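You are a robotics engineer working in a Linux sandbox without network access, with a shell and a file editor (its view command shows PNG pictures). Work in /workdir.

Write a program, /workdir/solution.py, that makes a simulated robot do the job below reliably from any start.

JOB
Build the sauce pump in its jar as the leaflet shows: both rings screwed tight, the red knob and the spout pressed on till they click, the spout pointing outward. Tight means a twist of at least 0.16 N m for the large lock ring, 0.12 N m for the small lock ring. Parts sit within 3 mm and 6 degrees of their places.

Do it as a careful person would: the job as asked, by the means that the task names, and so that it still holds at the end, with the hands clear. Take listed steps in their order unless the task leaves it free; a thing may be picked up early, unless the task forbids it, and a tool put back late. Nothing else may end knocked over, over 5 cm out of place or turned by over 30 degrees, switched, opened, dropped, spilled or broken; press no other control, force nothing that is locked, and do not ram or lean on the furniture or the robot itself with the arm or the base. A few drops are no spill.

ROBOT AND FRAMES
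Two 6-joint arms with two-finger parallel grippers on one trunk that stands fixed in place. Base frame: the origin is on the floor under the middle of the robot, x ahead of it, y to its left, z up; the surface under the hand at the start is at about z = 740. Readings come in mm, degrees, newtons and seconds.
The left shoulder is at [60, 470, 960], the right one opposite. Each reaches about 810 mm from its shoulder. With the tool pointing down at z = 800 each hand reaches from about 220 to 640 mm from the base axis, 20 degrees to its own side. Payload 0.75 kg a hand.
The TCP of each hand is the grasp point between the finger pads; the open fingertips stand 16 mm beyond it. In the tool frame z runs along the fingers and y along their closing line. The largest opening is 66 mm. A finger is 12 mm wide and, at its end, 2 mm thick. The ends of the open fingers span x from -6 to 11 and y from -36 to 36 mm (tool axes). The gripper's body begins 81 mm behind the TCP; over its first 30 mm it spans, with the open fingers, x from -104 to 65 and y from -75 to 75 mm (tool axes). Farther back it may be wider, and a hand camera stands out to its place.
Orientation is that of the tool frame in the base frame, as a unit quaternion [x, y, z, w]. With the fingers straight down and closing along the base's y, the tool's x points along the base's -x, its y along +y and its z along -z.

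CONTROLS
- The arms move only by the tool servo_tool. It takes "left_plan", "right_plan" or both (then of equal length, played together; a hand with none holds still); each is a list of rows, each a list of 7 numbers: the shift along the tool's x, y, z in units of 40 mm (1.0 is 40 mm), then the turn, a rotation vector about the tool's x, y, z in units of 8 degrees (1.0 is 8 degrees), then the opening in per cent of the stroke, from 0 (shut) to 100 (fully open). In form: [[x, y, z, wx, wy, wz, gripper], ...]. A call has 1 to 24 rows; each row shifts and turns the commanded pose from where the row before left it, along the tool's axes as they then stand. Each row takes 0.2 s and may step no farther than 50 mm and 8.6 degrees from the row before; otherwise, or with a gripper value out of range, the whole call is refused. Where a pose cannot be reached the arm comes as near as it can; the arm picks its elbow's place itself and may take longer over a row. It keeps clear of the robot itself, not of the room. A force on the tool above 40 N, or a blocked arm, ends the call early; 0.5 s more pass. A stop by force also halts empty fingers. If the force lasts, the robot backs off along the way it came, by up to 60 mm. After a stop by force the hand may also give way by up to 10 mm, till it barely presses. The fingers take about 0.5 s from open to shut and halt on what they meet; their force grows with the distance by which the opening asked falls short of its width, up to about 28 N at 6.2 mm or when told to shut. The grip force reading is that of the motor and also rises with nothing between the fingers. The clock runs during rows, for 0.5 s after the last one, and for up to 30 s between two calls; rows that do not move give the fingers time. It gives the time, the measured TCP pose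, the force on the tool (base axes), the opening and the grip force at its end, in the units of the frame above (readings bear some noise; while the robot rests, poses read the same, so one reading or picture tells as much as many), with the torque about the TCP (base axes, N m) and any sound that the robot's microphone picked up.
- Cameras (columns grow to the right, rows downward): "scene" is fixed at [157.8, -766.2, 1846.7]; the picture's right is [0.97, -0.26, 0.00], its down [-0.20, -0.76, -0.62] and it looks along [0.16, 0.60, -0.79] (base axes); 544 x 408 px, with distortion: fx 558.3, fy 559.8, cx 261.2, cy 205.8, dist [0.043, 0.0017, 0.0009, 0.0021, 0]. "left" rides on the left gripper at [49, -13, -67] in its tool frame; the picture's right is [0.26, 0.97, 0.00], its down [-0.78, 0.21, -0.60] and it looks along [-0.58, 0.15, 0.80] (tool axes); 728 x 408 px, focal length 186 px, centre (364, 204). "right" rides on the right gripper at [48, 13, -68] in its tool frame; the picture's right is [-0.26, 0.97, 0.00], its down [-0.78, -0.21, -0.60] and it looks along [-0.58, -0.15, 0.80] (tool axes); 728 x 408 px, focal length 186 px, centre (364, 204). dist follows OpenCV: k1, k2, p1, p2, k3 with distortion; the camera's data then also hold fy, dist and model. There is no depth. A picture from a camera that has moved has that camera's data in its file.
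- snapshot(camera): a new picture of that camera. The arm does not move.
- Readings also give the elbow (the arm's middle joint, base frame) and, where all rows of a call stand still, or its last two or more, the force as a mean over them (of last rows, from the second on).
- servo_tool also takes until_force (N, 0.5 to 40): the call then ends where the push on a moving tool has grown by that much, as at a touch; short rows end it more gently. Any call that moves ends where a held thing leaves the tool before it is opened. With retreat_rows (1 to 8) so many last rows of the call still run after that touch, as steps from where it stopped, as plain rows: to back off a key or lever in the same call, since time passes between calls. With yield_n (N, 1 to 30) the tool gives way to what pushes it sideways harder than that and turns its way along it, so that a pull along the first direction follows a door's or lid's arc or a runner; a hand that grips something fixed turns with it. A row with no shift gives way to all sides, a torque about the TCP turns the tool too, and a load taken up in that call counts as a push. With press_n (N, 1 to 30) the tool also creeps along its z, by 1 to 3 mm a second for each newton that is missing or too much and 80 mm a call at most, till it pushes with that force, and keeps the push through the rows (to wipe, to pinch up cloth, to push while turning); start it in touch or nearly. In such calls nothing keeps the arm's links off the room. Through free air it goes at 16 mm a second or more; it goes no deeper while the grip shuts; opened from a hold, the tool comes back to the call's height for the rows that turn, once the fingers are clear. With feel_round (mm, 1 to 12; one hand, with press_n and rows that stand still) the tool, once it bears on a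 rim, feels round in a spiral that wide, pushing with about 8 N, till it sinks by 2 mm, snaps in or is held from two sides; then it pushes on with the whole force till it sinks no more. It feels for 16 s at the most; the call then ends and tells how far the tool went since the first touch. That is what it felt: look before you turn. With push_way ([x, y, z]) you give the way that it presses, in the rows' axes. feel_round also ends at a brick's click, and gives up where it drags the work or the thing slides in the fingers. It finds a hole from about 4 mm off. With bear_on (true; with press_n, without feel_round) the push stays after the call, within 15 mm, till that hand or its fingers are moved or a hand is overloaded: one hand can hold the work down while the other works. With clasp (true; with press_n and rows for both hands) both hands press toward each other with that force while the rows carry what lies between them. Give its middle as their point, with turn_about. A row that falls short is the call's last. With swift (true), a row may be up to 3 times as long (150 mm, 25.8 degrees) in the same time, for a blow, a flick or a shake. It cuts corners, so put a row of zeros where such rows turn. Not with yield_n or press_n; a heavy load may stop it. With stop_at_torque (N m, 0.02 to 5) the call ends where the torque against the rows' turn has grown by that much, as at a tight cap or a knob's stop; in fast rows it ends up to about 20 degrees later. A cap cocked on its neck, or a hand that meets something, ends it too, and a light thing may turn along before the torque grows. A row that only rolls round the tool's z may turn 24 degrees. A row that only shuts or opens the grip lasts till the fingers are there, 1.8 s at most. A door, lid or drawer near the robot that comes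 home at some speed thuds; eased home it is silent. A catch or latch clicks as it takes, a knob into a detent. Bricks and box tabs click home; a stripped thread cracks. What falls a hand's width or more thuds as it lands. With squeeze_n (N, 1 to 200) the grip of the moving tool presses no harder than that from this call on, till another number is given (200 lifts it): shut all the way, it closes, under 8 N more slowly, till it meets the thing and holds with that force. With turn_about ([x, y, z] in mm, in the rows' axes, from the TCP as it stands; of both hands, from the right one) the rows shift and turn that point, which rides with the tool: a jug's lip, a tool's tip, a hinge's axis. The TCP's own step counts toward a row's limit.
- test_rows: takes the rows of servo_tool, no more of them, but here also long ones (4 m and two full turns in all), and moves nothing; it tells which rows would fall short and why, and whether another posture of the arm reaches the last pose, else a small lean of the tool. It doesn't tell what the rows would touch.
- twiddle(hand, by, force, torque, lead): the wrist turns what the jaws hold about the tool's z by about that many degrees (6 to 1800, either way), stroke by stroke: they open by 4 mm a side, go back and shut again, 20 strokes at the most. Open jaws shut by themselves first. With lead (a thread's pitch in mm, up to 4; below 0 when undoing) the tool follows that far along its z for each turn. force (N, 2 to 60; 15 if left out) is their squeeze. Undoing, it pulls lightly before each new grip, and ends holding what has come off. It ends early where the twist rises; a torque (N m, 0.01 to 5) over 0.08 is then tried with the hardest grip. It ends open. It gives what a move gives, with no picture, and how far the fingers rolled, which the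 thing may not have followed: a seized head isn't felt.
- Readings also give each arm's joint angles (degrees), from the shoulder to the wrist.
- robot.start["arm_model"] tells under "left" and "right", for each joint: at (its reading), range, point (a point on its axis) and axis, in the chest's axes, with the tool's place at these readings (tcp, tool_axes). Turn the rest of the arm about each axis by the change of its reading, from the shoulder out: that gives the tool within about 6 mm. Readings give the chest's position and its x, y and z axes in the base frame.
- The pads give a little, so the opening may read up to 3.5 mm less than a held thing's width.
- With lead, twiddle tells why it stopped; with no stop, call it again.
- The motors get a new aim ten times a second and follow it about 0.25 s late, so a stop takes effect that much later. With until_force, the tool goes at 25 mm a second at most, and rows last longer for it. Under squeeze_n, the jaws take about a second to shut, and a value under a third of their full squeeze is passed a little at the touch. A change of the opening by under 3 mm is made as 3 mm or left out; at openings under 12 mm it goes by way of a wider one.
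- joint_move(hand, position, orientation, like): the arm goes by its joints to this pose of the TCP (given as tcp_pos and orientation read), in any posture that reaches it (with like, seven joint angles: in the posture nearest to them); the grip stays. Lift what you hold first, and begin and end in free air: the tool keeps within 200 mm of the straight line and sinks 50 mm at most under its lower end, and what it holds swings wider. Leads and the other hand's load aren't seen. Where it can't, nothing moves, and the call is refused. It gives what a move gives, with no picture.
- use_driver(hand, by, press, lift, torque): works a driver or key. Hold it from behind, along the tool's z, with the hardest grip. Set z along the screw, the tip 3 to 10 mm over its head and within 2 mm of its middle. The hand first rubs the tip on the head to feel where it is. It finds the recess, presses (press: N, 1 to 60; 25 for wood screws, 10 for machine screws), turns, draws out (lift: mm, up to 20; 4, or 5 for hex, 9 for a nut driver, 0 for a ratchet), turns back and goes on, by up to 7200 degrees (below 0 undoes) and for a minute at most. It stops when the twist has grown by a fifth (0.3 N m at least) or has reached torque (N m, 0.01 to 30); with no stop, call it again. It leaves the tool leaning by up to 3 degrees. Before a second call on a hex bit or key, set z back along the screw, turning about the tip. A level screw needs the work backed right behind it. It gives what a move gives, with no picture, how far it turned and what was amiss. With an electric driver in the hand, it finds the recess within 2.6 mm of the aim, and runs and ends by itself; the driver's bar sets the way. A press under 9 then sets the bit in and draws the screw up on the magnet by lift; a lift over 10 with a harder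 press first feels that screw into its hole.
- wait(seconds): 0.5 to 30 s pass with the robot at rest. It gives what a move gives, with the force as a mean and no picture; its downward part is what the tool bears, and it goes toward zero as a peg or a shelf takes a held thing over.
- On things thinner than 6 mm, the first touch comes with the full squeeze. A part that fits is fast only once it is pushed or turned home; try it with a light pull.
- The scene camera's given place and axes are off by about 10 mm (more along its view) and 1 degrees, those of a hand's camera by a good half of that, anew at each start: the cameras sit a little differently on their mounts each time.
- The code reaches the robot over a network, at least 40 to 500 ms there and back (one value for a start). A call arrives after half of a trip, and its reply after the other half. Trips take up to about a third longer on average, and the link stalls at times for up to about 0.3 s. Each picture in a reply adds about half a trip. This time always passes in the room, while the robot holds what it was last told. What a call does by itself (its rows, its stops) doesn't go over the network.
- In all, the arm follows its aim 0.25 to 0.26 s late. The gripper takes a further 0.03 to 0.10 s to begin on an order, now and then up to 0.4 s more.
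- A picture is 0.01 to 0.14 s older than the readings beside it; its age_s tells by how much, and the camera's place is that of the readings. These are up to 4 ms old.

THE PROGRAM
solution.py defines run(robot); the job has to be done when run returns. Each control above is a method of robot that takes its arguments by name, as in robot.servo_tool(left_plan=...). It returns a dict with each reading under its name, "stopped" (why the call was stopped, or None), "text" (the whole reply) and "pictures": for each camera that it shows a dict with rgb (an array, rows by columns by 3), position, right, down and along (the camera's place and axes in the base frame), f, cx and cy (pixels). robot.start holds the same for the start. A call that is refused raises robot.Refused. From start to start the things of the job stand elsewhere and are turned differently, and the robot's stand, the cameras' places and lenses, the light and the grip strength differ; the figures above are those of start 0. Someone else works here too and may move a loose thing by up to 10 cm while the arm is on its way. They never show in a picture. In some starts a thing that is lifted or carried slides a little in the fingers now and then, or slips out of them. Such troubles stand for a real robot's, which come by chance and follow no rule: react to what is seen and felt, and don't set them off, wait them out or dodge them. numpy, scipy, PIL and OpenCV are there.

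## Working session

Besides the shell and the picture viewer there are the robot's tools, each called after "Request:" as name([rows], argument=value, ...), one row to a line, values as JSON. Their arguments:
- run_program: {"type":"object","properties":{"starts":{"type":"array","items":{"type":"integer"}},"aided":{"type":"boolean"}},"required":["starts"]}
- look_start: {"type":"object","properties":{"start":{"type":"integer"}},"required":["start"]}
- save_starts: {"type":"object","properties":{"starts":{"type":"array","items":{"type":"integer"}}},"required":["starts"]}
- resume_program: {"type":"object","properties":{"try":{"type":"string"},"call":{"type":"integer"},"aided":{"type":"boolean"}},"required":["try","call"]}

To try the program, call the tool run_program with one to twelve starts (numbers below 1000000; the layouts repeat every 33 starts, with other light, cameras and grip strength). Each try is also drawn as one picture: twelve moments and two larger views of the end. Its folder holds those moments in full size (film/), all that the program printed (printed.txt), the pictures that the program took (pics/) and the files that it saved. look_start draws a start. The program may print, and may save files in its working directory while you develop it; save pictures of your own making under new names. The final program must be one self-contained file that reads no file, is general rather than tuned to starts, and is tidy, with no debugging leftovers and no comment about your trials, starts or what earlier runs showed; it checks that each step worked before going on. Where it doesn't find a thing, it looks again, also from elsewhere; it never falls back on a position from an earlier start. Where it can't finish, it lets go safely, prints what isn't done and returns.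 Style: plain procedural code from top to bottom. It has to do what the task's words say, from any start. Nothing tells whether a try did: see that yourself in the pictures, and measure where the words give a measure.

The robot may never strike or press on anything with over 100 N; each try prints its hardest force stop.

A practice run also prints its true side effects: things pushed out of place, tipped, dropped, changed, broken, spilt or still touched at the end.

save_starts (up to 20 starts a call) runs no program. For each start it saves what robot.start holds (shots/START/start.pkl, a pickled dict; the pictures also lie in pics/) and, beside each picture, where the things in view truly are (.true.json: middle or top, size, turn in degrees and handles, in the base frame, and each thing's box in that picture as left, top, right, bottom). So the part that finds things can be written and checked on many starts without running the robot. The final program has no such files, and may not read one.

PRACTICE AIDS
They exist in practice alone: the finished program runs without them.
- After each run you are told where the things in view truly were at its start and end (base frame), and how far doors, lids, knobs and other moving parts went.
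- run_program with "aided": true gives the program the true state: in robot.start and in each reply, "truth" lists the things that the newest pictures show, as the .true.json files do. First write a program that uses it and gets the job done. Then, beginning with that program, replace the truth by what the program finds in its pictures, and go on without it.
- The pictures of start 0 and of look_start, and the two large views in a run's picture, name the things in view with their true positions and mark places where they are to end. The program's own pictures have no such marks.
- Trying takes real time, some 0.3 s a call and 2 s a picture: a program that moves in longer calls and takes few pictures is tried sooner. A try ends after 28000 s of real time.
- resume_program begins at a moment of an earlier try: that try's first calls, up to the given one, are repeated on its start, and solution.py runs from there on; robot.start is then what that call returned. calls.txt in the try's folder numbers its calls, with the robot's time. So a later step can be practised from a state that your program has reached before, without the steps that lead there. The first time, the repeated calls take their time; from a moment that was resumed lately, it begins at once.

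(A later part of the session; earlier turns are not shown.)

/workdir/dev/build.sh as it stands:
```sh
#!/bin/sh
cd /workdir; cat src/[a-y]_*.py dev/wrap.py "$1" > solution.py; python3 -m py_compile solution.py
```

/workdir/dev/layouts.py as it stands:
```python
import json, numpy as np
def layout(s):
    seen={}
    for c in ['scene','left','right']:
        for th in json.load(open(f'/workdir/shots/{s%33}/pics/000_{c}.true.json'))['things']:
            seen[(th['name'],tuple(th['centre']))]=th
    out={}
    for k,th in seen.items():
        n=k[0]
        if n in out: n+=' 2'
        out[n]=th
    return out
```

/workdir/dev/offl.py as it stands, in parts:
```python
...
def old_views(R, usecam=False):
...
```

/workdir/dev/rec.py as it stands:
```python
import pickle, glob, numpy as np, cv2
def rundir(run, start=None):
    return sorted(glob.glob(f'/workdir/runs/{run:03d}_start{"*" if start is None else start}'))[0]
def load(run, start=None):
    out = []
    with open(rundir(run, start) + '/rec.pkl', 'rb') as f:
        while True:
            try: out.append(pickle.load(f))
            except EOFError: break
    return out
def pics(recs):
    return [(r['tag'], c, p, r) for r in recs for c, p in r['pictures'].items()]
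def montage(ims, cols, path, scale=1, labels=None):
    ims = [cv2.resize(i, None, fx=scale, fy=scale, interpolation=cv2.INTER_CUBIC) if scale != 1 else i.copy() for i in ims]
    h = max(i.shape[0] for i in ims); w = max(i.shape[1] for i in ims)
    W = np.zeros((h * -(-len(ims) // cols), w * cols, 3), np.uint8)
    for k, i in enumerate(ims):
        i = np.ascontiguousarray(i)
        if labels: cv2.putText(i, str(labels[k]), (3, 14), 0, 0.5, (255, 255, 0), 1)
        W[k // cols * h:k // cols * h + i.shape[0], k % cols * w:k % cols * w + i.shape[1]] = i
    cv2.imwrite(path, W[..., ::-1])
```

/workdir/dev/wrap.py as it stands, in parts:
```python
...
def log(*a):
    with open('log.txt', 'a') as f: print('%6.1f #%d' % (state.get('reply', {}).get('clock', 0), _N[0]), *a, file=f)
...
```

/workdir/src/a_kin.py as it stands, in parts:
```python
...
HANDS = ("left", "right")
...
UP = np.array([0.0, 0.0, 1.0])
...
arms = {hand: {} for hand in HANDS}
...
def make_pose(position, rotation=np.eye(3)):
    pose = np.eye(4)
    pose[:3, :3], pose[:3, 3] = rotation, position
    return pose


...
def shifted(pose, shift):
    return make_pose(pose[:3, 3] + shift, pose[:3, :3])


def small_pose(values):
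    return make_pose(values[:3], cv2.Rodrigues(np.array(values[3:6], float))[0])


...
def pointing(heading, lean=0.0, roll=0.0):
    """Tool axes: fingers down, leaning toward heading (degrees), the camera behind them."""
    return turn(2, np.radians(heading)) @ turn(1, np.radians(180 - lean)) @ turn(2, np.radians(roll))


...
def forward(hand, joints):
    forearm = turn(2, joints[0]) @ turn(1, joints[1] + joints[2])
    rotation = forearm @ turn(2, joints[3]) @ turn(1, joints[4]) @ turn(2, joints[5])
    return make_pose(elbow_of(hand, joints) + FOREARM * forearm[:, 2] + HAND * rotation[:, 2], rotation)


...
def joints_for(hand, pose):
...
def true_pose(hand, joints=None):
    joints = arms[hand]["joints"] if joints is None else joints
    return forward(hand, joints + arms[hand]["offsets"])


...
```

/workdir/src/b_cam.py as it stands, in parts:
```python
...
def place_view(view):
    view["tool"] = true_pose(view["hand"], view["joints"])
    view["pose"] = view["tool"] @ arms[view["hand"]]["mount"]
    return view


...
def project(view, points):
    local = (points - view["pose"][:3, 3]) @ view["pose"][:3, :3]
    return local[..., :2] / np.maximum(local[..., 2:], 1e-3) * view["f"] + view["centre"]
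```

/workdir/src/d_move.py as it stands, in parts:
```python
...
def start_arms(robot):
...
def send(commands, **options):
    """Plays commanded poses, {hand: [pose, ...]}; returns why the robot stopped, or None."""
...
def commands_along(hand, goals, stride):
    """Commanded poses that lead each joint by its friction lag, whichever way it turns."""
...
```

```bash
cd /workdir && grep ' l dp' runs/010_*/log.txt | cut -c8-; grep ' r dp' runs/010_*/log.txt | cut -c8-; tail -1 runs/010_*/log.txt
```

```text
#3 plain l dp [ 1.7 -0.3  3.3] q-c [93.24 -0.07 -0.5   0.4   0.27 32.94]
#5 plain l dp [-1.7  3.1  2.2] q-c [93.34 -0.67  0.7   0.2   0.07 33.34]
#7 plain l dp [-0.7  4.1  1.6] q-c [93.14 -0.47  0.6   0.1   0.17 33.04]
#9 plain l dp [ -2.2   4.1 -10.4] q-c [93.24  1.03  0.5   0.2   0.07 33.34]
#11 plain l dp [-2.9  3.9 -9.2] q-c [93.34  1.03  0.3   0.1   0.47 33.44]
#13 dith1 l dp [-0.3  0.7 -0.9] q-c [93.44  0.13 -0.    0.1   0.07 33.64]
#15 dith1 l dp [-0.8  0.6 -4. ] q-c [93.44  0.53 -0.    0.1  -0.03 33.64]
#17 dith1 l dp [ 0.7 -0.3 -3.9] q-c [93.44  0.63 -0.2   0.1  -0.13 33.34]
#19 dith1 l dp [ 0.   0.3 -5.1] q-c [93.44  0.83 -0.2   0.2  -0.03 33.44]
#21 dith1 l dp [ 1.  -0.5 -4.1] q-c [93.34  0.63 -0.1   0.1  -0.43 33.34]
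#23 dith2 l dp [ 1.3 -0.3 -3.3] q-c [93.34  0.63 -0.3  -0.   -0.13 33.44]
#25 dith2 l dp [-0.2  0.7 -3.3] q-c [93.34  0.33  0.2   0.2  -0.33 33.34]
#27 dith2 l dp [-0.2 -0.7 -3. ] q-c [93.54  0.43 -0.    0.2  -0.33 33.54]
#29 dith2 l dp [ 0.7 -0.5 -4.1] q-c [93.34  0.73 -0.2   0.2  -0.23 33.24]
#31 dith2 l dp [ 0.5  0.  -4.3] q-c [93.44  0.63 -0.1  -0.   -0.13 33.54]
#33 oneway l dp [-1.2  0.6 -1. ] q-c [93.44 -0.27  0.7   0.1  -0.63 33.34]
#35 oneway l dp [-1.4  0.1 -0.7] q-c [93.54 -0.17  0.6   0.1  -0.53 33.44]
#37 oneway l dp [-2.1  0.6  0.3] q-c [93.44 -0.47  0.7   0.4  -0.53 33.34]
#39 oneway l dp [-3.1  0.2  0.1] q-c [93.64 -0.47  0.9   0.3  -0.63 33.44]
#41 oneway l dp [-2.4 -0.1 -0.1] q-c [93.54 -0.27  0.6   0.4  -0.53 33.64]
#42 wait l dp [-1.6 -0.6  0.3] q-c [93.54 -0.17  0.4   0.4  -0.43 33.64]
#43 wait l dp [-1.1 -0.8  0.4] q-c [93.44 -0.17  0.3   0.4  -0.43 33.54]
#44 wait l dp [-0.6 -0.8  0.6] q-c [93.44 -0.07  0.2   0.4  -0.43 33.54]
#47 plain l dp [-5.7 -3.2 -7.2] q-c [45.48  1.23  0.29  0.9  -0.22 44.48]
#49 plain l dp [-3.1 -1.5 -6.2] q-c [44.88  1.03  0.19  1.1  -0.52 44.58]
#51 plain l dp [-2.4 -3.7 -4.4] q-c [45.28  0.73  0.19  1.1  -0.72 44.38]
#53 plain l dp [-3.5  0.2 -4.5] q-c [44.88  0.53  0.49  0.6  -0.52 44.28]
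#55 plain l dp [ 0.5 -1.1  1.5] q-c [44.68 -0.27  0.09  0.9  -0.42 44.18]
#57 dith1 l dp [-0.7 -1.7 -2.1] q-c [44.98  0.43  0.09  0.8  -0.52 44.58]
#59 dith1 l dp [-0.9 -0.9 -3.1] q-c [44.88  0.53  0.09  0.7  -0.52 44.38]
#61 dith1 l dp [-0.1 -1.7 -2.2] q-c [44.88  0.53 -0.01  0.9  -0.52 44.38]
#63 dith1 l dp [-1.4 -1.2 -3.1] q-c [44.88  0.53  0.19  0.8  -0.62 44.48]
#65 dith1 l dp [-0.3 -2.1 -2.2] q-c [44.88  0.53 -0.11  0.9  -0.42 44.28]
#67 dith2 l dp [-1.5 -1.3 -2.4] q-c [44.88  0.23  0.39  0.8  -0.62 44.38]
#69 dith2 l dp [-2.1 -1.4 -2.8] q-c [44.98  0.43  0.29  0.7  -0.52 44.58]
#71 dith2 l dp [-0.4 -1.1 -2.4] q-c [44.78  0.43  0.09  1.   -0.62 43.98]
#73 dith2 l dp [-1.5 -1.4 -2.6] q-c [44.78  0.33  0.19  1.   -0.52 44.28]
#75 dith2 l dp [-1.  -1.4 -2.5] q-c [44.88  0.43  0.19  0.9  -0.62 44.28]
#77 oneway l dp [-3.5 -1.6 -0.8] q-c [44.98 -0.37  0.79  1.   -0.72 44.48]
#79 oneway l dp [-3.  -2.3 -1.2] q-c [45.08 -0.27  0.69  1.1  -0.92 44.58]
#81 oneway l dp [-2.9 -1.5 -1.3] q-c [44.88 -0.17  0.79  1.1  -0.92 44.38]
#83 oneway l dp [-2.  -2.5 -1. ] q-c [45.18 -0.17  0.49  0.9  -0.82 44.68]
#85 oneway l dp [-2.  -1.9 -1.1] q-c [44.88 -0.07  0.49  1.2  -0.72 43.88]
#86 wait l dp [-1.3 -2.  -1.1] q-c [44.88  0.03  0.29  1.2  -0.62 43.88]
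#87 wait l dp [-0.8 -2.1 -0.9] q-c [44.78  0.03  0.19  1.2  -0.62 43.88]
#88 wait l dp [-0.3 -2.  -0.7] q-c [44.78  0.03  0.09  1.2  -0.62 43.88]
#3 plain r dp [-2.2 -2.  -3.4] q-c [-0.04  0.48 -0.12  0.2   0.64 -0.24]
#5 plain r dp [ 1.4  0.  -1.2] q-c [-0.14  0.48 -0.52  0.1   0.24 -0.04]
#7 plain r dp [ 1.1  2.  -0.1] q-c [ 0.06  0.48 -0.72  0.    0.24 -0.04]
#9 plain r dp [ 1.1  1.4 -1.1] q-c [-0.04  0.48 -0.42  0.2  -0.06 -0.24]
#11 plain r dp [2.5 1.  2.8] q-c [-0.24 -0.12 -0.32  0.3  -0.16 -0.44]
#13 dith1 r dp [-0.8 -1.7 -5.1] q-c [-0.04  0.68 -0.12  0.1   0.14 -0.14]
#15 dith1 r dp [ 0.2 -1.  -2. ] q-c [-0.14  0.48 -0.42  0.    0.54 -0.14]
#17 dith1 r dp [ 0.3 -0.6 -3.3] q-c [-0.04  0.78 -0.52  0.    0.44 -0.14]
#19 dith1 r dp [-0.3 -1.1 -3.1] q-c [-0.04  0.68 -0.42 -0.1   0.54  0.06]
#21 dith1 r dp [ 0.8  0.2 -2.2] q-c [-0.04  0.68 -0.52  0.    0.24 -0.14]
#23 dith2 r dp [ 0.  -0.5 -2. ] q-c [-0.04  0.58 -0.42  0.1   0.44  0.06]
#25 dith2 r dp [ 0.4 -0.6 -3. ] q-c [-0.14  0.68 -0.42  0.1   0.34  0.06]
#27 dith2 r dp [-0.2  0.3 -3.1] q-c [-0.04  0.78 -0.62  0.1   0.54 -0.14]
#29 dith2 r dp [ 0.1 -1.  -4.4] q-c [-0.14  0.68 -0.22  0.    0.14  0.06]
#31 dith2 r dp [-0.1 -0.3 -2.5] q-c [-0.04  0.58 -0.32  0.1   0.24  0.06]
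#33 oneway r dp [ 0.2 -1.1  2.2] q-c [-0.14 -0.32  0.08 -0.1   0.04  0.06]
#35 oneway r dp [ 0.8 -1.6  1.4] q-c [-0.14 -0.22  0.18 -0.1  -0.06 -0.14]
#37 oneway r dp [ 0.6 -1.1  1.4] q-c [-0.14 -0.22  0.18  0.   -0.26 -0.04]
#39 oneway r dp [ 0.9 -1.5  2. ] q-c [-0.34 -0.22  0.08  0.2  -0.06 -0.34]
#41 oneway r dp [ 2.2 -1.7  1.6] q-c [-0.24 -0.02 -0.32 -0.2   0.44 -0.34]
#42 wait r dp [ 2.4 -1.2  1.7] q-c [-0.24  0.08 -0.52 -0.2   0.44 -0.34]
#43 wait r dp [ 2.5 -0.8  2. ] q-c [-0.24  0.18 -0.52 -0.2   0.44 -0.34]
#44 wait r dp [ 2.5 -0.5  1.9] q-c [-0.14  0.18 -0.62 -0.2   0.54 -0.34]
#47 plain r dp [ 0.7  3.3 -5.3] q-c [ 0.07  1.11 -0.61  0.6   0.   -0.23]
#49 plain r dp [-2.3  0.1 -6.3] q-c [ 0.17  1.11 -0.31  0.1   0.8  -0.03]
#51 plain r dp [ 0.5  1.9 -3.2] q-c [-0.03  1.11 -1.01  0.5   0.8  -0.03]
#53 plain r dp [-2.6  0.2 -6.5] q-c [-0.03  0.91  0.09  0.4   0.3   0.17]
#55 plain r dp [ 1.   0.3 -2.6] q-c [-0.23  0.81 -0.71  0.5   0.5   0.27]
#57 dith1 r dp [-0.8  0.8 -4.1] q-c [-0.03  0.71 -0.21  0.5   0.3  -0.23]
#59 dith1 r dp [ 0.   0.8 -2.9] q-c [-0.03  0.71 -0.31  0.3   0.3  -0.03]
#61 dith1 r dp [ 0.7  0.5 -1.1] q-c [-0.33  0.31 -0.21  0.6   0.   -0.43]
#63 dith1 r dp [ 0.6  1.2 -1.5] q-c [-0.13  0.61 -0.41  0.5   0.2  -0.23]
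#65 dith1 r dp [ 0.2  0.3 -1.8] q-c [-0.33  0.31 -0.11  0.7  -0.1  -0.43]
#67 dith2 r dp [ 0.5  1.  -2.4] q-c [-0.13  0.61 -0.31  0.6   0.   -0.23]
#69 dith2 r dp [ 0.9 -0.4 -2.5] q-c [-0.33  0.51 -0.21  0.5   0.1  -0.53]
#71 dith2 r dp [-0.5  0.2 -3.1] q-c [-0.23  0.31  0.29  0.6  -0.4  -0.23]
#73 dith2 r dp [ 0.6  0.6 -1.4] q-c [-0.13  0.41 -0.31  0.4   0.1  -0.03]
#75 dith2 r dp [-0.1  0.5 -1.8] q-c [-0.23  0.31 -0.11  0.6  -0.1  -0.23]
#77 oneway r dp [ 0.2 -1.6  0.1] q-c [-0.33 -0.19  0.29  0.3  -0.4  -0.13]
#79 oneway r dp [ 0.1 -1.3  0.2] q-c [-0.33 -0.19  0.29  0.4  -0.3  -0.63]
#81 oneway r dp [-0.1 -1.8  1.5] q-c [-0.43 -0.39  0.29  0.4  -0.2  -0.53]
#83 oneway r dp [-0.6 -0.6  1.6] q-c [-0.23 -0.29  0.19  0.4  -0.2  -0.03]
#85 oneway r dp [-0.4 -0.1  0.9] q-c [-0.23 -0.09  0.09  0.5  -0.1  -0.43]
#86 wait r dp [0.  0.3 1.3] q-c [-0.13 -0.09 -0.11  0.5   0.   -0.43]
#87 wait r dp [0.2 0.5 1.4] q-c [-0.13  0.01 -0.21  0.5   0.   -0.43]
#88 wait r dp [0.3 0.7 1.4] q-c [-0.13  0.01 -0.31  0.5   0.   -0.43]
 189.2 #88 real time 118
```

```bash
cd /workdir && cat > dev/e7.py <<'E'
def main(robot):
    start_arms(robot)
    rng = np.random.default_rng(1)
    out = []
    PLAY = np.radians([0.12, 0.55, 0.45, 0.15, 0.2, 0.15])
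    for trial in range(12):
        variant = trial % 3
        G = {h: make_pose([rng.uniform(330, 420), s * rng.uniform(110, 300), rng.uniform(830, 960)], pointing(rng.uniform(-90, 90))) for h, s in zip(HANDS, (1, -1))}
        for h in HANDS: arms[h]['lag'] = np.array([-PLAY, PLAY]) + np.radians([0, -.5, .2, 0, 0, 0])
        send({h: commands_along(h, [shifted(G[h], 30 * UP), G[h]], 40) for h in HANDS})
        Q = {h: joints_for(h, G[h]) for h in HANDS}
        E = [[true_pose(h)[:3, 3] - G[h][:3, 3] for h in HANDS]]
        A = np.radians([0.4, 1.3, -1.1, 0.6, 0.6, 0.5])
        for it in range(6):
            cmd = {}
            for h in HANDS:
                a = arms[h]; err = Q[h] - a['joints']
                if variant == 0:
                    a['lag'] = a['lag'] + err * (0.8 if it < 2 else 0.5)
                    c = Q[h] + a['lag'].mean(0)
                    cmd[h] = [forward(h, c + A * (-1) ** i * (1 - i / 8)) for i in range(9)]
                elif variant == 1:
                    err = joints_for(h, make_pose(G[h][:3, 3], true_pose(h)[:3, :3])) - a['joints'] if it else err
                    big = abs(err) > np.radians([.03, .04, .05, .1, .1, .2])
                    a['lag'] = a['lag'] + err * 0.8
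                    a['way'] = np.where(big, np.sign(err), a['way'])
                    cmd[h] = [forward(h, Q[h] + a['lag'].mean(0) + a['way'] * PLAY * 0.8)] * 2
                else:
                    cmd[h] = [shifted(a['command'], G[h][:3, 3] - true_pose(h)[:3, 3])] * 2
            send(cmd)
            E.append([true_pose(h)[:3, 3] - G[h][:3, 3] for h in HANDS])
        for dz in (10, 30):
            send({h: commands_along(h, [shifted(G[h], -dz * UP)], 4) for h in HANDS} if variant < 2 else {h: [shifted(arms[h]['command'], -k * UP * (10 if dz == 10 else 20) / 3) for k in (1, 2, 3)] for h in HANDS})
            E.append([true_pose(h)[:3, 3] - G[h][:3, 3] + dz * UP for h in HANDS])
        E = np.array(E)
        for k in range(2): log(variant, 'lat', np.hypot(E[:, k, 0], E[:, k, 1]).round(1), 'z', E[:, k, 2].round(1))
E
dev/build.sh dev/e7.py
```

```text
(no output)
```

Request:
run_program(starts=[5], aided=true)

```text
start 5: the program ran to its end; ended at 225 s after 108 calls; force stops 0; side effects: none; picture: runs/011_start5/film.png
truly, at the start (base frame, mm): pump jar middle [485.0, -20.0, 796.0], turned -90.0 degrees; pump body middle [605.0, 145.0, 806.0], turned -76.0 degrees; large valve ball middle [550.0, -38.0, 749.0], turned -169.0 degrees; small valve ball middle [284.0, -218.0, 747.0], turned -153.0 degrees; pump spring middle [629.0, -48.0, 762.0], turned 132.0 degrees; piston rod middle [507.0, 285.0, 798.0], turned 59.0 degrees; pump lid middle [357.0, 162.0, 751.0], turned -76.0 degrees; guide bush middle [512.0, 144.0, 751.0], turned -2.0 degrees; portion collar middle [506.0, -300.0, 745.0], turned -42.0 degrees; portion collar middle [343.0, -4.0, 745.0], turned -89.0 degrees; large lock ring middle [420.0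, -219.0, 754.0], turned -95.0 degrees; small lock ring middle [403.0, -140.0, 747.0], turned -172.0 degrees; plunger knob middle [312.0, -73.0, 751.0], turned 172.0 degrees; pump spout middle [732.0, -301.0, 751.0], turned -138.0 degrees; drying block middle [606.0, -196.0, 750.0], turned -89.0 degrees
truly, at the end (base frame, mm): pump jar middle [485.0, -20.0, 796.0], turned -90.0 degrees; pump body middle [605.0, 145.0, 806.0], turned -76.0 degrees; large valve ball middle [550.0, -38.0, 749.0], turned -169.0 degrees; small valve ball middle [284.0, -218.0, 747.0], turned -153.0 degrees; pump spring middle [629.0, -48.0, 762.0], turned 132.0 degrees; piston rod middle [507.0, 285.0, 798.0], turned 59.0 degrees; pump lid middle [357.0, 162.0, 751.0], turned -76.0 degrees; guide bush middle [512.0, 144.0, 751.0], turned -2.0 degrees; portion collar middle [506.0, -300.0, 745.0], turned -42.0 degrees; portion collar middle [343.0, -4.0, 745.0], turned -89.0 degrees; large lock ring middle [420.0, -219.0, 754.0], turned -95.0 degrees; small lock ring middle [403.0, -140.0, 747.0], turned -172.0 degrees; plunger knob middle [312.0, -73.0, 751.0], turned 172.0 degrees; pump spout middle [732.0, -301.0, 751.0], turned -138.0 degrees; drying block middle [606.0, -196.0, 750.0], turned -89.0 degrees; wooden grip middle [480.0, 410.0, 780.0], turned 90.0 degrees
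```

```bash
cd /workdir && for v in 0 1 2; do grep " $v lat" runs/011_*/log.txt | cut -c8-; done; tail -1 runs/011_*/log.txt
```

```text
#9 0 lat [3.6 0.9 1.  0.5 1.  0.9 0.6 0.9 0.9] z [ 1.1 -1.7 -0.8  0.5 -0.  -0.2  0.2  1.3  0.4]
#9 0 lat [1.1 0.7 1.4 0.3 0.8 1.  0.1 1.2 0.7] z [ 0.8 -0.7 -0.6  1.   1.   0.9 -0.8  1.2  0.2]
#36 0 lat [4.5 0.4 2.3 0.5 0.1 1.1 0.7 1.3 1.4] z [-1.6 -0.4 -0.5 -1.8 -2.4 -1.  -0.1  3.9  2.2]
#36 0 lat [0.4 0.7 0.2 0.4 0.3 0.7 0.4 1.1 0.2] z [ 3.3 -1.3  0.3 -0.4  0.5  0.3  0.2  0.8  0.4]
#63 0 lat [1.6 0.6 1.9 1.2 1.5 0.4 0.3 0.7 1.1] z [ 0.7 -0.7 -1.4  1.  -0.4 -0.2  0.1  0.8  0.9]
#63 0 lat [1.1 0.2 0.4 1.5 1.  1.7 0.5 1.5 1. ] z [ 5.9  0.4 -1.9 -1.9 -1.5  0.4  0.4  1.2  1.9]
#90 0 lat [2.1 0.9 2.1 1.6 0.6 0.9 1.8 1.7 0.8] z [ 0.9 -2.6 -2.2  1.1 -1.4 -1.2  1.2  3.5  3.5]
#90 0 lat [0.3 1.4 0.5 0.  1.1 0.9 0.4 0.2 0.4] z [ 4.3 -0.9 -0.9  1.3  1.3 -0.4 -0.1  1.   0.8]
#18 1 lat [2.2 0.8 0.7 0.7 0.6 0.4 1.1 0.3 0.8] z [ 1.5  0.   0.  -0.2  0.   0.3 -2.  -0.6 -1. ]
#18 1 lat [2.9 0.9 1.2 1.4 1.2 1.3 1.  1.  0.9] z [ 0.2  1.5  0.6  0.7  0.7 -2.   0.2  2.1  1.8]
#45 1 lat [3.9 0.9 0.4 0.3 1.  1.2 0.7 0.8 1. ] z [ 1.5 -0.4 -0.6  0.1  1.2 -0.5 -0.6 -1.2 -0.8]
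#45 1 lat [2.8 1.2 1.3 1.1 0.5 0.4 0.5 1.  0.9] z [ 3.   0.3  0.4  0.3 -0.  -0.1 -0.1 -0.3 -0.6]
#72 1 lat [3.6 1.4 0.8 0.5 0.8 0.5 0.3 0.9 0.8] z [ 0.1  0.3  0.8 -1.1  1.2 -0.5 -0.6 -1.3 -0.2]
#72 1 lat [1.8 0.4 0.4 0.3 0.8 0.8 0.3 0.4 0.5] z [ 4.2  0.8  0.2 -0.3 -0.8 -0.7 -0.4 -0.2  1.1]
#99 1 lat [3.8 1.6 0.9 1.1 0.6 0.5 0.5 0.7 1.7] z [ 0.9  1.7  0.9 -0.1 -1.8  1.8 -0.5 -2.1 -1.9]
#99 1 lat [1.4 0.7 0.7 0.5 0.2 0.  0.2 0.5 0.1] z [ 4.5  1.1  1.1 -0.4 -0.5 -0.4  0.4  0.1 -1. ]
#27 2 lat [1.6 1.8 1.8 0.2 0.2 0.2 0.4 3.3 4. ] z [ 0.2 -1.4 -2.1  0.1  0.2  0.3  0.3  3.5  3.8]
#27 2 lat [2.4 1.4 1.4 0.3 0.7 0.8 0.8 3.7 3.1] z [ 2.2 -2.5 -1.3 -0.8 -0.1  0.   0.1  5.4  4.9]
#54 2 lat [3.6 3.1 0.7 0.8 0.9 1.  1.3 2.7 2. ] z [ 0.  -3.8  0.3  0.4  0.3  0.2  0.1  2.1  2.4]
#54 2 lat [1.9 1.1 1.1 1.1 1.2 3.  0.6 3.1 4.3] z [ 5.2 -1.4 -1.7 -2.1 -2.3 -2.4  2.   7.6  8.5]
#81 2 lat [2.  2.3 1.9 0.7 0.7 0.6 0.7 3.1 3.5] z [-0.4 -1.8 -0.9  0.1  0.1  0.7  0.6  4.1  3.2]
#81 2 lat [0.3 0.2 0.5 0.7 1.  1.6 0.9 2.2 4. ] z [ 3.8 -0.4 -0.7 -0.9 -1.1 -1.  -0.3  3.6  4.6]
#108 2 lat [2.3 2.7 0.5 0.  0.2 0.6 0.7 2.8 2.7] z [ 0.  -2.9 -1.1  0.4  0.5 -0.1 -0.1  3.5  3. ]
#108 2 lat [1.  0.2 0.5 0.9 2.  0.5 0.6 3.7 4.1] z [ 4.6 -0.4 -1.5 -1.9 -2.   1.1  1.2  4.2  3.7]
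 224.7 #108 real time 145
```

```bash
cd /workdir && python3 - <<'E'
import sys; sys.path.insert(0,'dev')
from rec import *
P=[p for p in pics(load(8,26)) if p[0]=='survey']
montage([p[2]['rgb'] for p in P[:12]],3,'tmp/m.png',0.85,labels=[f'{i} {p[1]}' for i,p in enumerate(P)])
E
```

```text
(no output)
```

View /workdir/tmp/m.png

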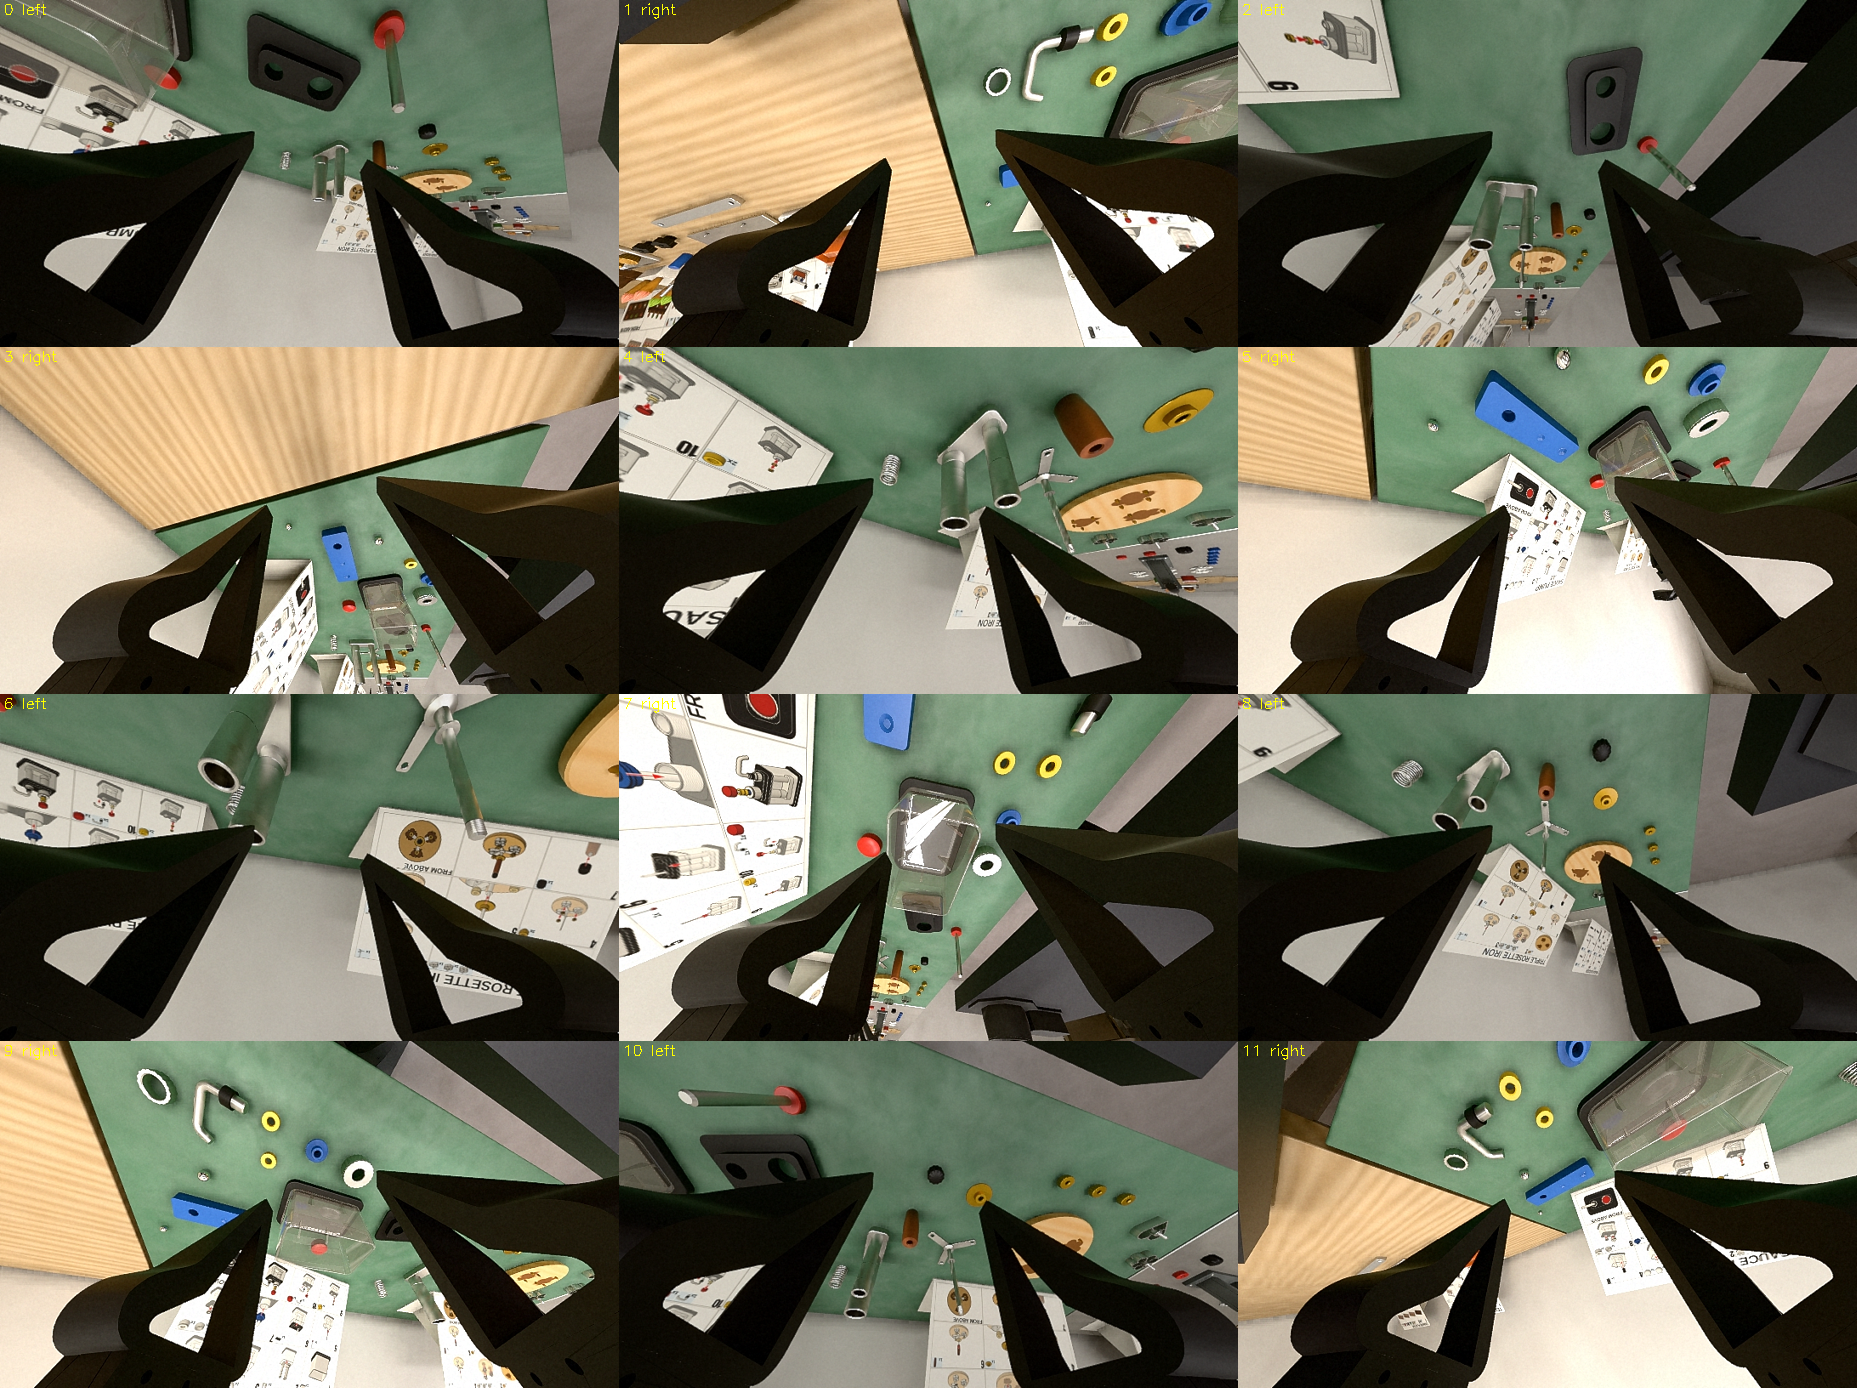

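```bash
cd /workdir
python3 - <<'E'
import sys; sys.path.insert(0,'dev')
from rec import *
P=[p for s in (26,) for p in pics(load(8,s)) if p[0]=='fingers']
print([p[1] for p in P])
g=lambda im:(255*(im/255.)**0.45).astype(np.uint8)
montage([g(p[2]['rgb']) for p in P if p[1]=='right'],2,'tmp/m.png',1.3)
E
```

```text
['right', 'right', 'right', 'right', 'left', 'left', 'left', 'left']
```

View /workdir/tmp/m.png

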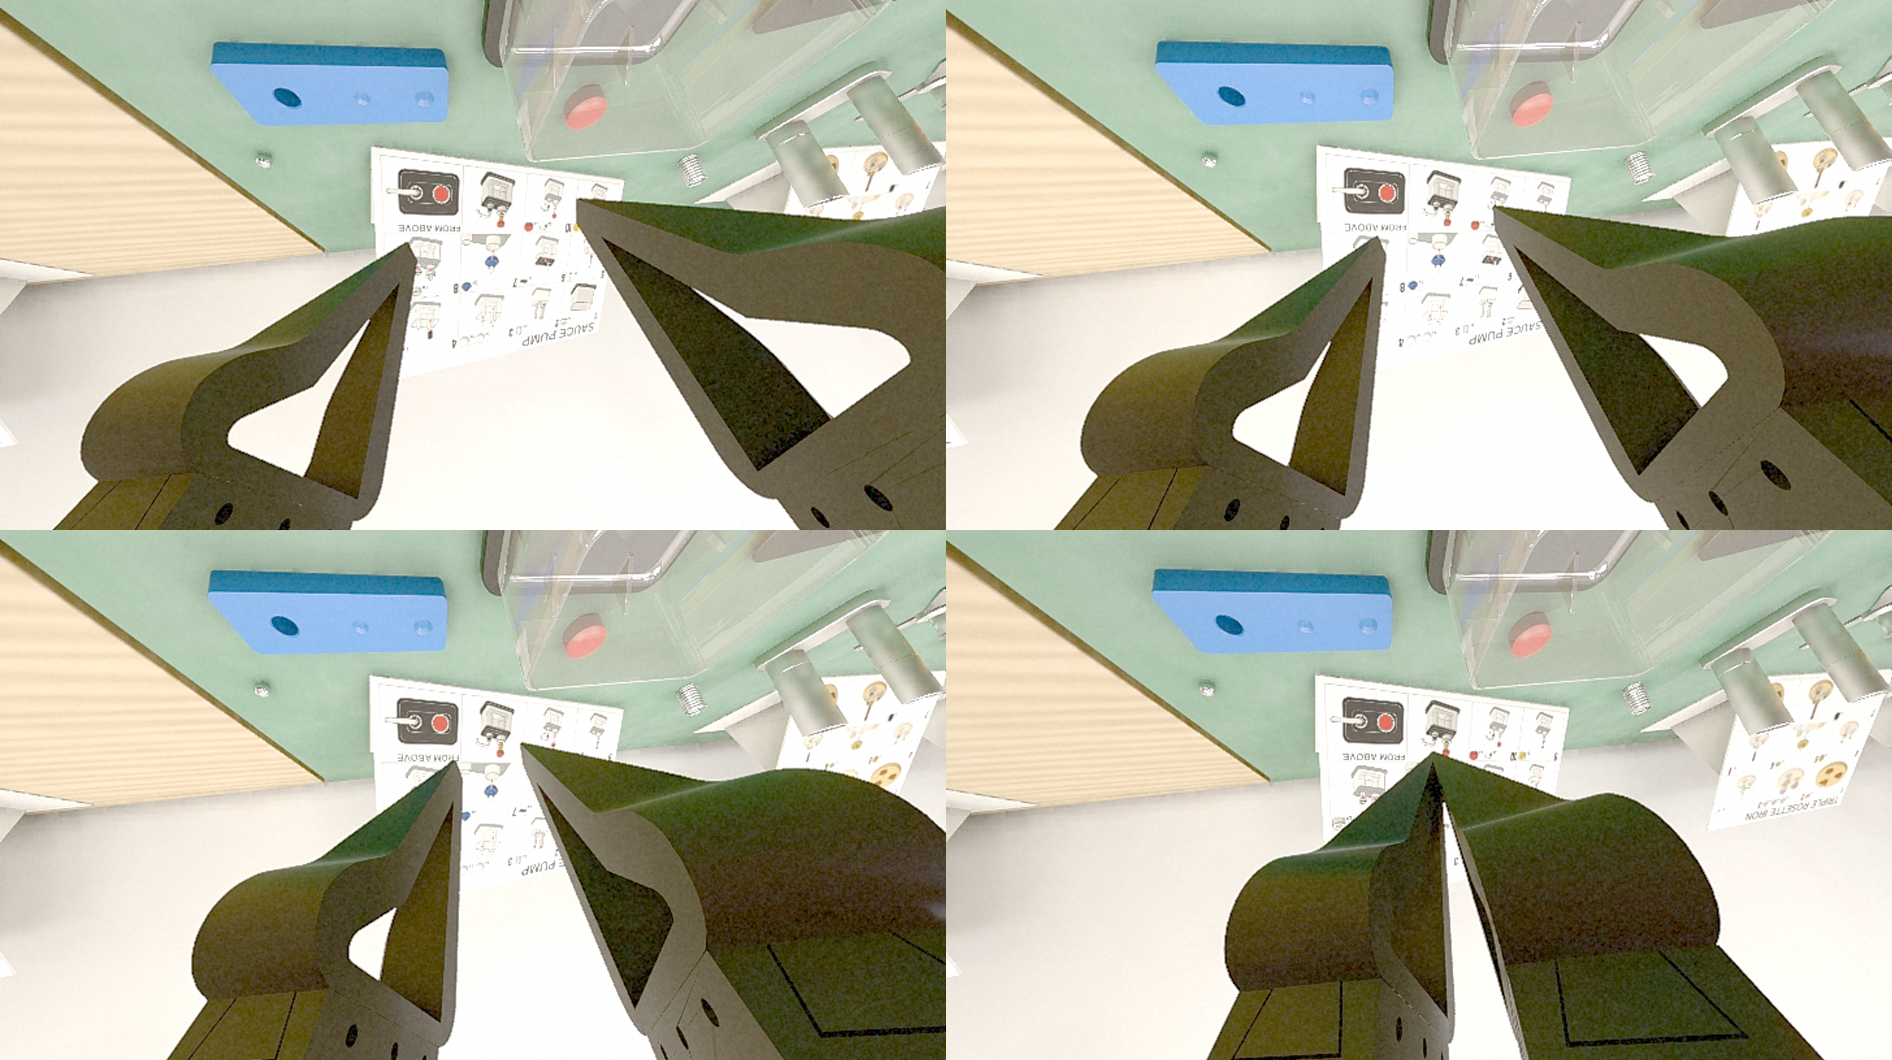

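```bash
cd /workdir && cat >> dev/offl.py <<'E'
REF={26:{'left':[1.0,0,0.1,1.3,3.2,-1.4,-0.4,-1.4,1.9,-0.1,-0.1,-0.1],'right':[1.6,0,0,-0.47,-3.4,3.3,-7.3,-0.7,0,0.45,-0.15,0.05]},
     0:{'left':[0.1,-0.1,-0.1,-1.28,-0.73,-1.85,-4.2,7,0.8,0.44,-0.36,-0.3],'right':[0.9,-0.07,0.05,-3.34,0.4,0.5,-0.1,-2.7,-3.7,0.25,-0.1,-0.06]}}
def use_ref(s,V):
    for h in HANDS:
        v=np.array(REF[s][h],float); v[:6]=np.radians(v[:6]); v[9:]=np.radians(v[9:])
        arms[h]['offsets']=v[:6]; arms[h]['mount']=arms[h]['given mount']@small_pose(v[6:])
    for v in V: place_view(v)
def crop(v,c,r,n=400,gamma=0.7):
    u=project(v,np.array(c,float)); d=np.linalg.norm(np.array(c)-v['pose'][:3,3]); R=r*v['f']/((np.array(c)-v['pose'][:3,3])@v['pose'][:3,2]); k=n/2/R
    M=np.array([[k,0,n/2-k*u[0]],[0,k,n/2-k*u[1]]])
    im=cv2.warpAffine(v['rgb'],M,(n,n),flags=cv2.INTER_CUBIC)
    return (255*(im/255.)**gamma).astype(np.uint8),M
E
python3 - <<'E'
import sys; sys.path.insert(0,'/workdir/dev')
from offl import *
from layouts import layout
V=old_views(load(6)); use_ref(26,V)
L=layout(26)
for k,t in L.items(): print(k,t['centre'],t['size'],t.get('yaw'),{a:b for a,b in t.items() if a not in('name','centre','size','yaw','box')})
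for i,v in enumerate(V): print(i,v['hand'],v['tag'],v['pose'][:3,3].round(),end='; ')
E
```

```text
pump jar [429.0, -35.0, 796.0] [160.0, 110.0, 112.0] -88.0 {'tilt': 0, 'foot_top_z': [740.0, 852.0]}
pump body [531.0, 350.0, 806.0] [104.0, 42.0, 132.0] 176.0 {'tilt': 0, 'foot_top_z': [740.0, 872.0]}
large valve ball [423.0, -250.0, 749.0] [19.0, 19.0, 19.0] -121.0 {'tilt': 0, 'foot_top_z': [740.0, 759.0]}
small valve ball [587.0, -332.0, 747.0] [14.0, 14.0, 14.0] 11.0 {'tilt': 0, 'foot_top_z': [740.0, 754.0]}
pump spring [636.0, 275.0, 762.0] [28.0, 27.0, 45.0] -116.0 {'tilt': 0, 'foot_top_z': [740.0, 785.0]}
piston rod [294.0, 226.0, 798.0] [29.0, 29.0, 115.0] 113.0 {'tilt': 0, 'foot_top_z': [740.0, 855.0]}
pump lid [394.0, 179.0, 751.0] [144.0, 94.0, 22.0] -75.0 {'tilt': 0, 'foot_top_z': [740.0, 762.0]}
guide bush [317.0, -88.0, 751.0] [35.0, 35.0, 23.0] 3.0 {'tilt': 0, 'foot_top_z': [740.0, 763.0]}
portion collar [359.0, -155.0, 745.0] [24.0, 23.0, 11.0] 158.0 {'tilt': 0, 'foot_top_z': [740.0, 751.0]}
portion collar 2 [303.0, -164.0, 745.0] [24.0, 23.0, 11.0] -92.0 {'tilt': 0, 'foot_top_z': [740.0, 751.0]}
large lock ring [322.0, -14.0, 754.0] [48.0, 48.0, 28.0] 107.0 {'tilt': 0, 'foot_top_z': [740.0, 768.0]}
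small lock ring [318.0, -301.0, 747.0] [34.0, 34.0, 15.0] 91.0 {'tilt': 0, 'foot_top_z': [740.0, 755.0]}
plunger knob [527.0, 9.0, 751.0] [40.0, 38.0, 22.0] -99.0 {'tilt': 0, 'foot_top_z': [740.0, 762.0]}
pump spout [326.0, -232.0, 751.0] [85.0, 23.0, 66.0] -7.0 {'tilt': 101, 'foot_top_z': [733.0, 768.0]}
drying block [505.0, -220.0, 750.0] [160.0, 50.0, 20.0] -90.0 {'tilt': 0, 'foot_top_z': [740.0, 760.0]}
sauce pump leaflet [720.0, -40.0, 873.0] [420.0, 193.0, 265.0] -104.0 {'tilt': 0, 'foot_top_z': [740.0, 1005.0]}
0 right start [ 419. -320. 1088.]; 1 left start [ 236.   78. 1147.]; 2 right large valve ball [ 379. -256.  856.]; 3 right large valve ball [ 401. -188.  854.]; 4 right large valve ball [ 446. -285.  854.]; 5 right large valve ball [ 356. -272.  822.]; 6 right pump spout [ 285. -251.  863.]; 7 right pump spout [ 295. -179.  863.]; 8 right pump spout [ 358. -266.  863.]; 9 right pump spout [ 268. -269.  832.]; 10 right small lock ring [ 274. -313.  852.]; 11 right small lock ring [ 297. -243.  850.]; 12 right small lock ring [ 346. -339.  850.]; 13 right portion collar [ 318. -175.  844.]; 14 right portion collar [307. -93. 845.]; 15 right portion collar [ 404. -203.  845.]; 16 right portion collar [ 301. -195.  812.]; 17 right guide bush [ 277. -117.  856.]; 18 right guide bush [ 315. -132.  854.]; 19 right guide bush [ 266. -139.  822.]; 20 right large lock ring [284. -43. 862.]; 21 right large lock ring [323. -54. 860.]; 22 right large lock ring [271. -68. 824.]; 23 right pump jar [387. -55. 948.]; 24 right pump jar [390.  15. 943.]; 25 right pump jar [456. -59. 941.]; 26 right pump jar [461.  10. 943.]; 27 right pump jar [461.  10. 943.]; 28 left pump lid [346. 212. 860.]; 29 left pump lid [416. 240. 858.]; 30 left pump lid [371. 144. 854.]; 31 left pump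 lid [325. 228. 821.]; 32 left pump lid [343. 216. 918.]; 33 left piston rod [249. 261. 957.]; 34 left piston rod [320. 285. 949.]; 35 left piston rod [267. 193. 946.]; 36 left piston rod [230. 280. 918.]; 37 left pump body [471. 362. 969.]; 38 left pump body [521. 416. 963.]; 39 left pump body [527. 311. 961.]; 40 left pump body [447. 365. 927.]; 41 left pump spring [558. 298. 851.]; 42 left pump spring [546. 300. 816.]; 43 left grip [ 384.  173. 1013.]; 44 left grip [ 384.  173. 1013.]; 
```

```bash
cd /workdir && python3 - <<'E'
import sys; sys.path.insert(0,'/workdir/dev')
from offl import *
from layouts import layout
V=old_views(load(6)); use_ref(26,V)
L=layout(26)
items=[(16,'portion collar',22),(19,'guide bush',30),(18,'guide bush',30),(22,'large lock ring',38),(20,'large lock ring',38),(12,'small lock ring',28),(9,'pump spout',60),(8,'pump spout',60),(5,'large valve ball',18),(42,'pump spring',36),(31,'pump lid',85),(30,'pump lid',85),(40,'pump body',90),(38,'pump body',90),(39,'pump body',90),(36,'piston rod',70)]
ims=[crop(V[i],L[n]['centre'],r,440)[0] for i,n,r in items]
montage(ims,4,'tmp/m.png',1,labels=[f'{i} {n}' for i,n,r in items])
E
```

```text
(no output)
```

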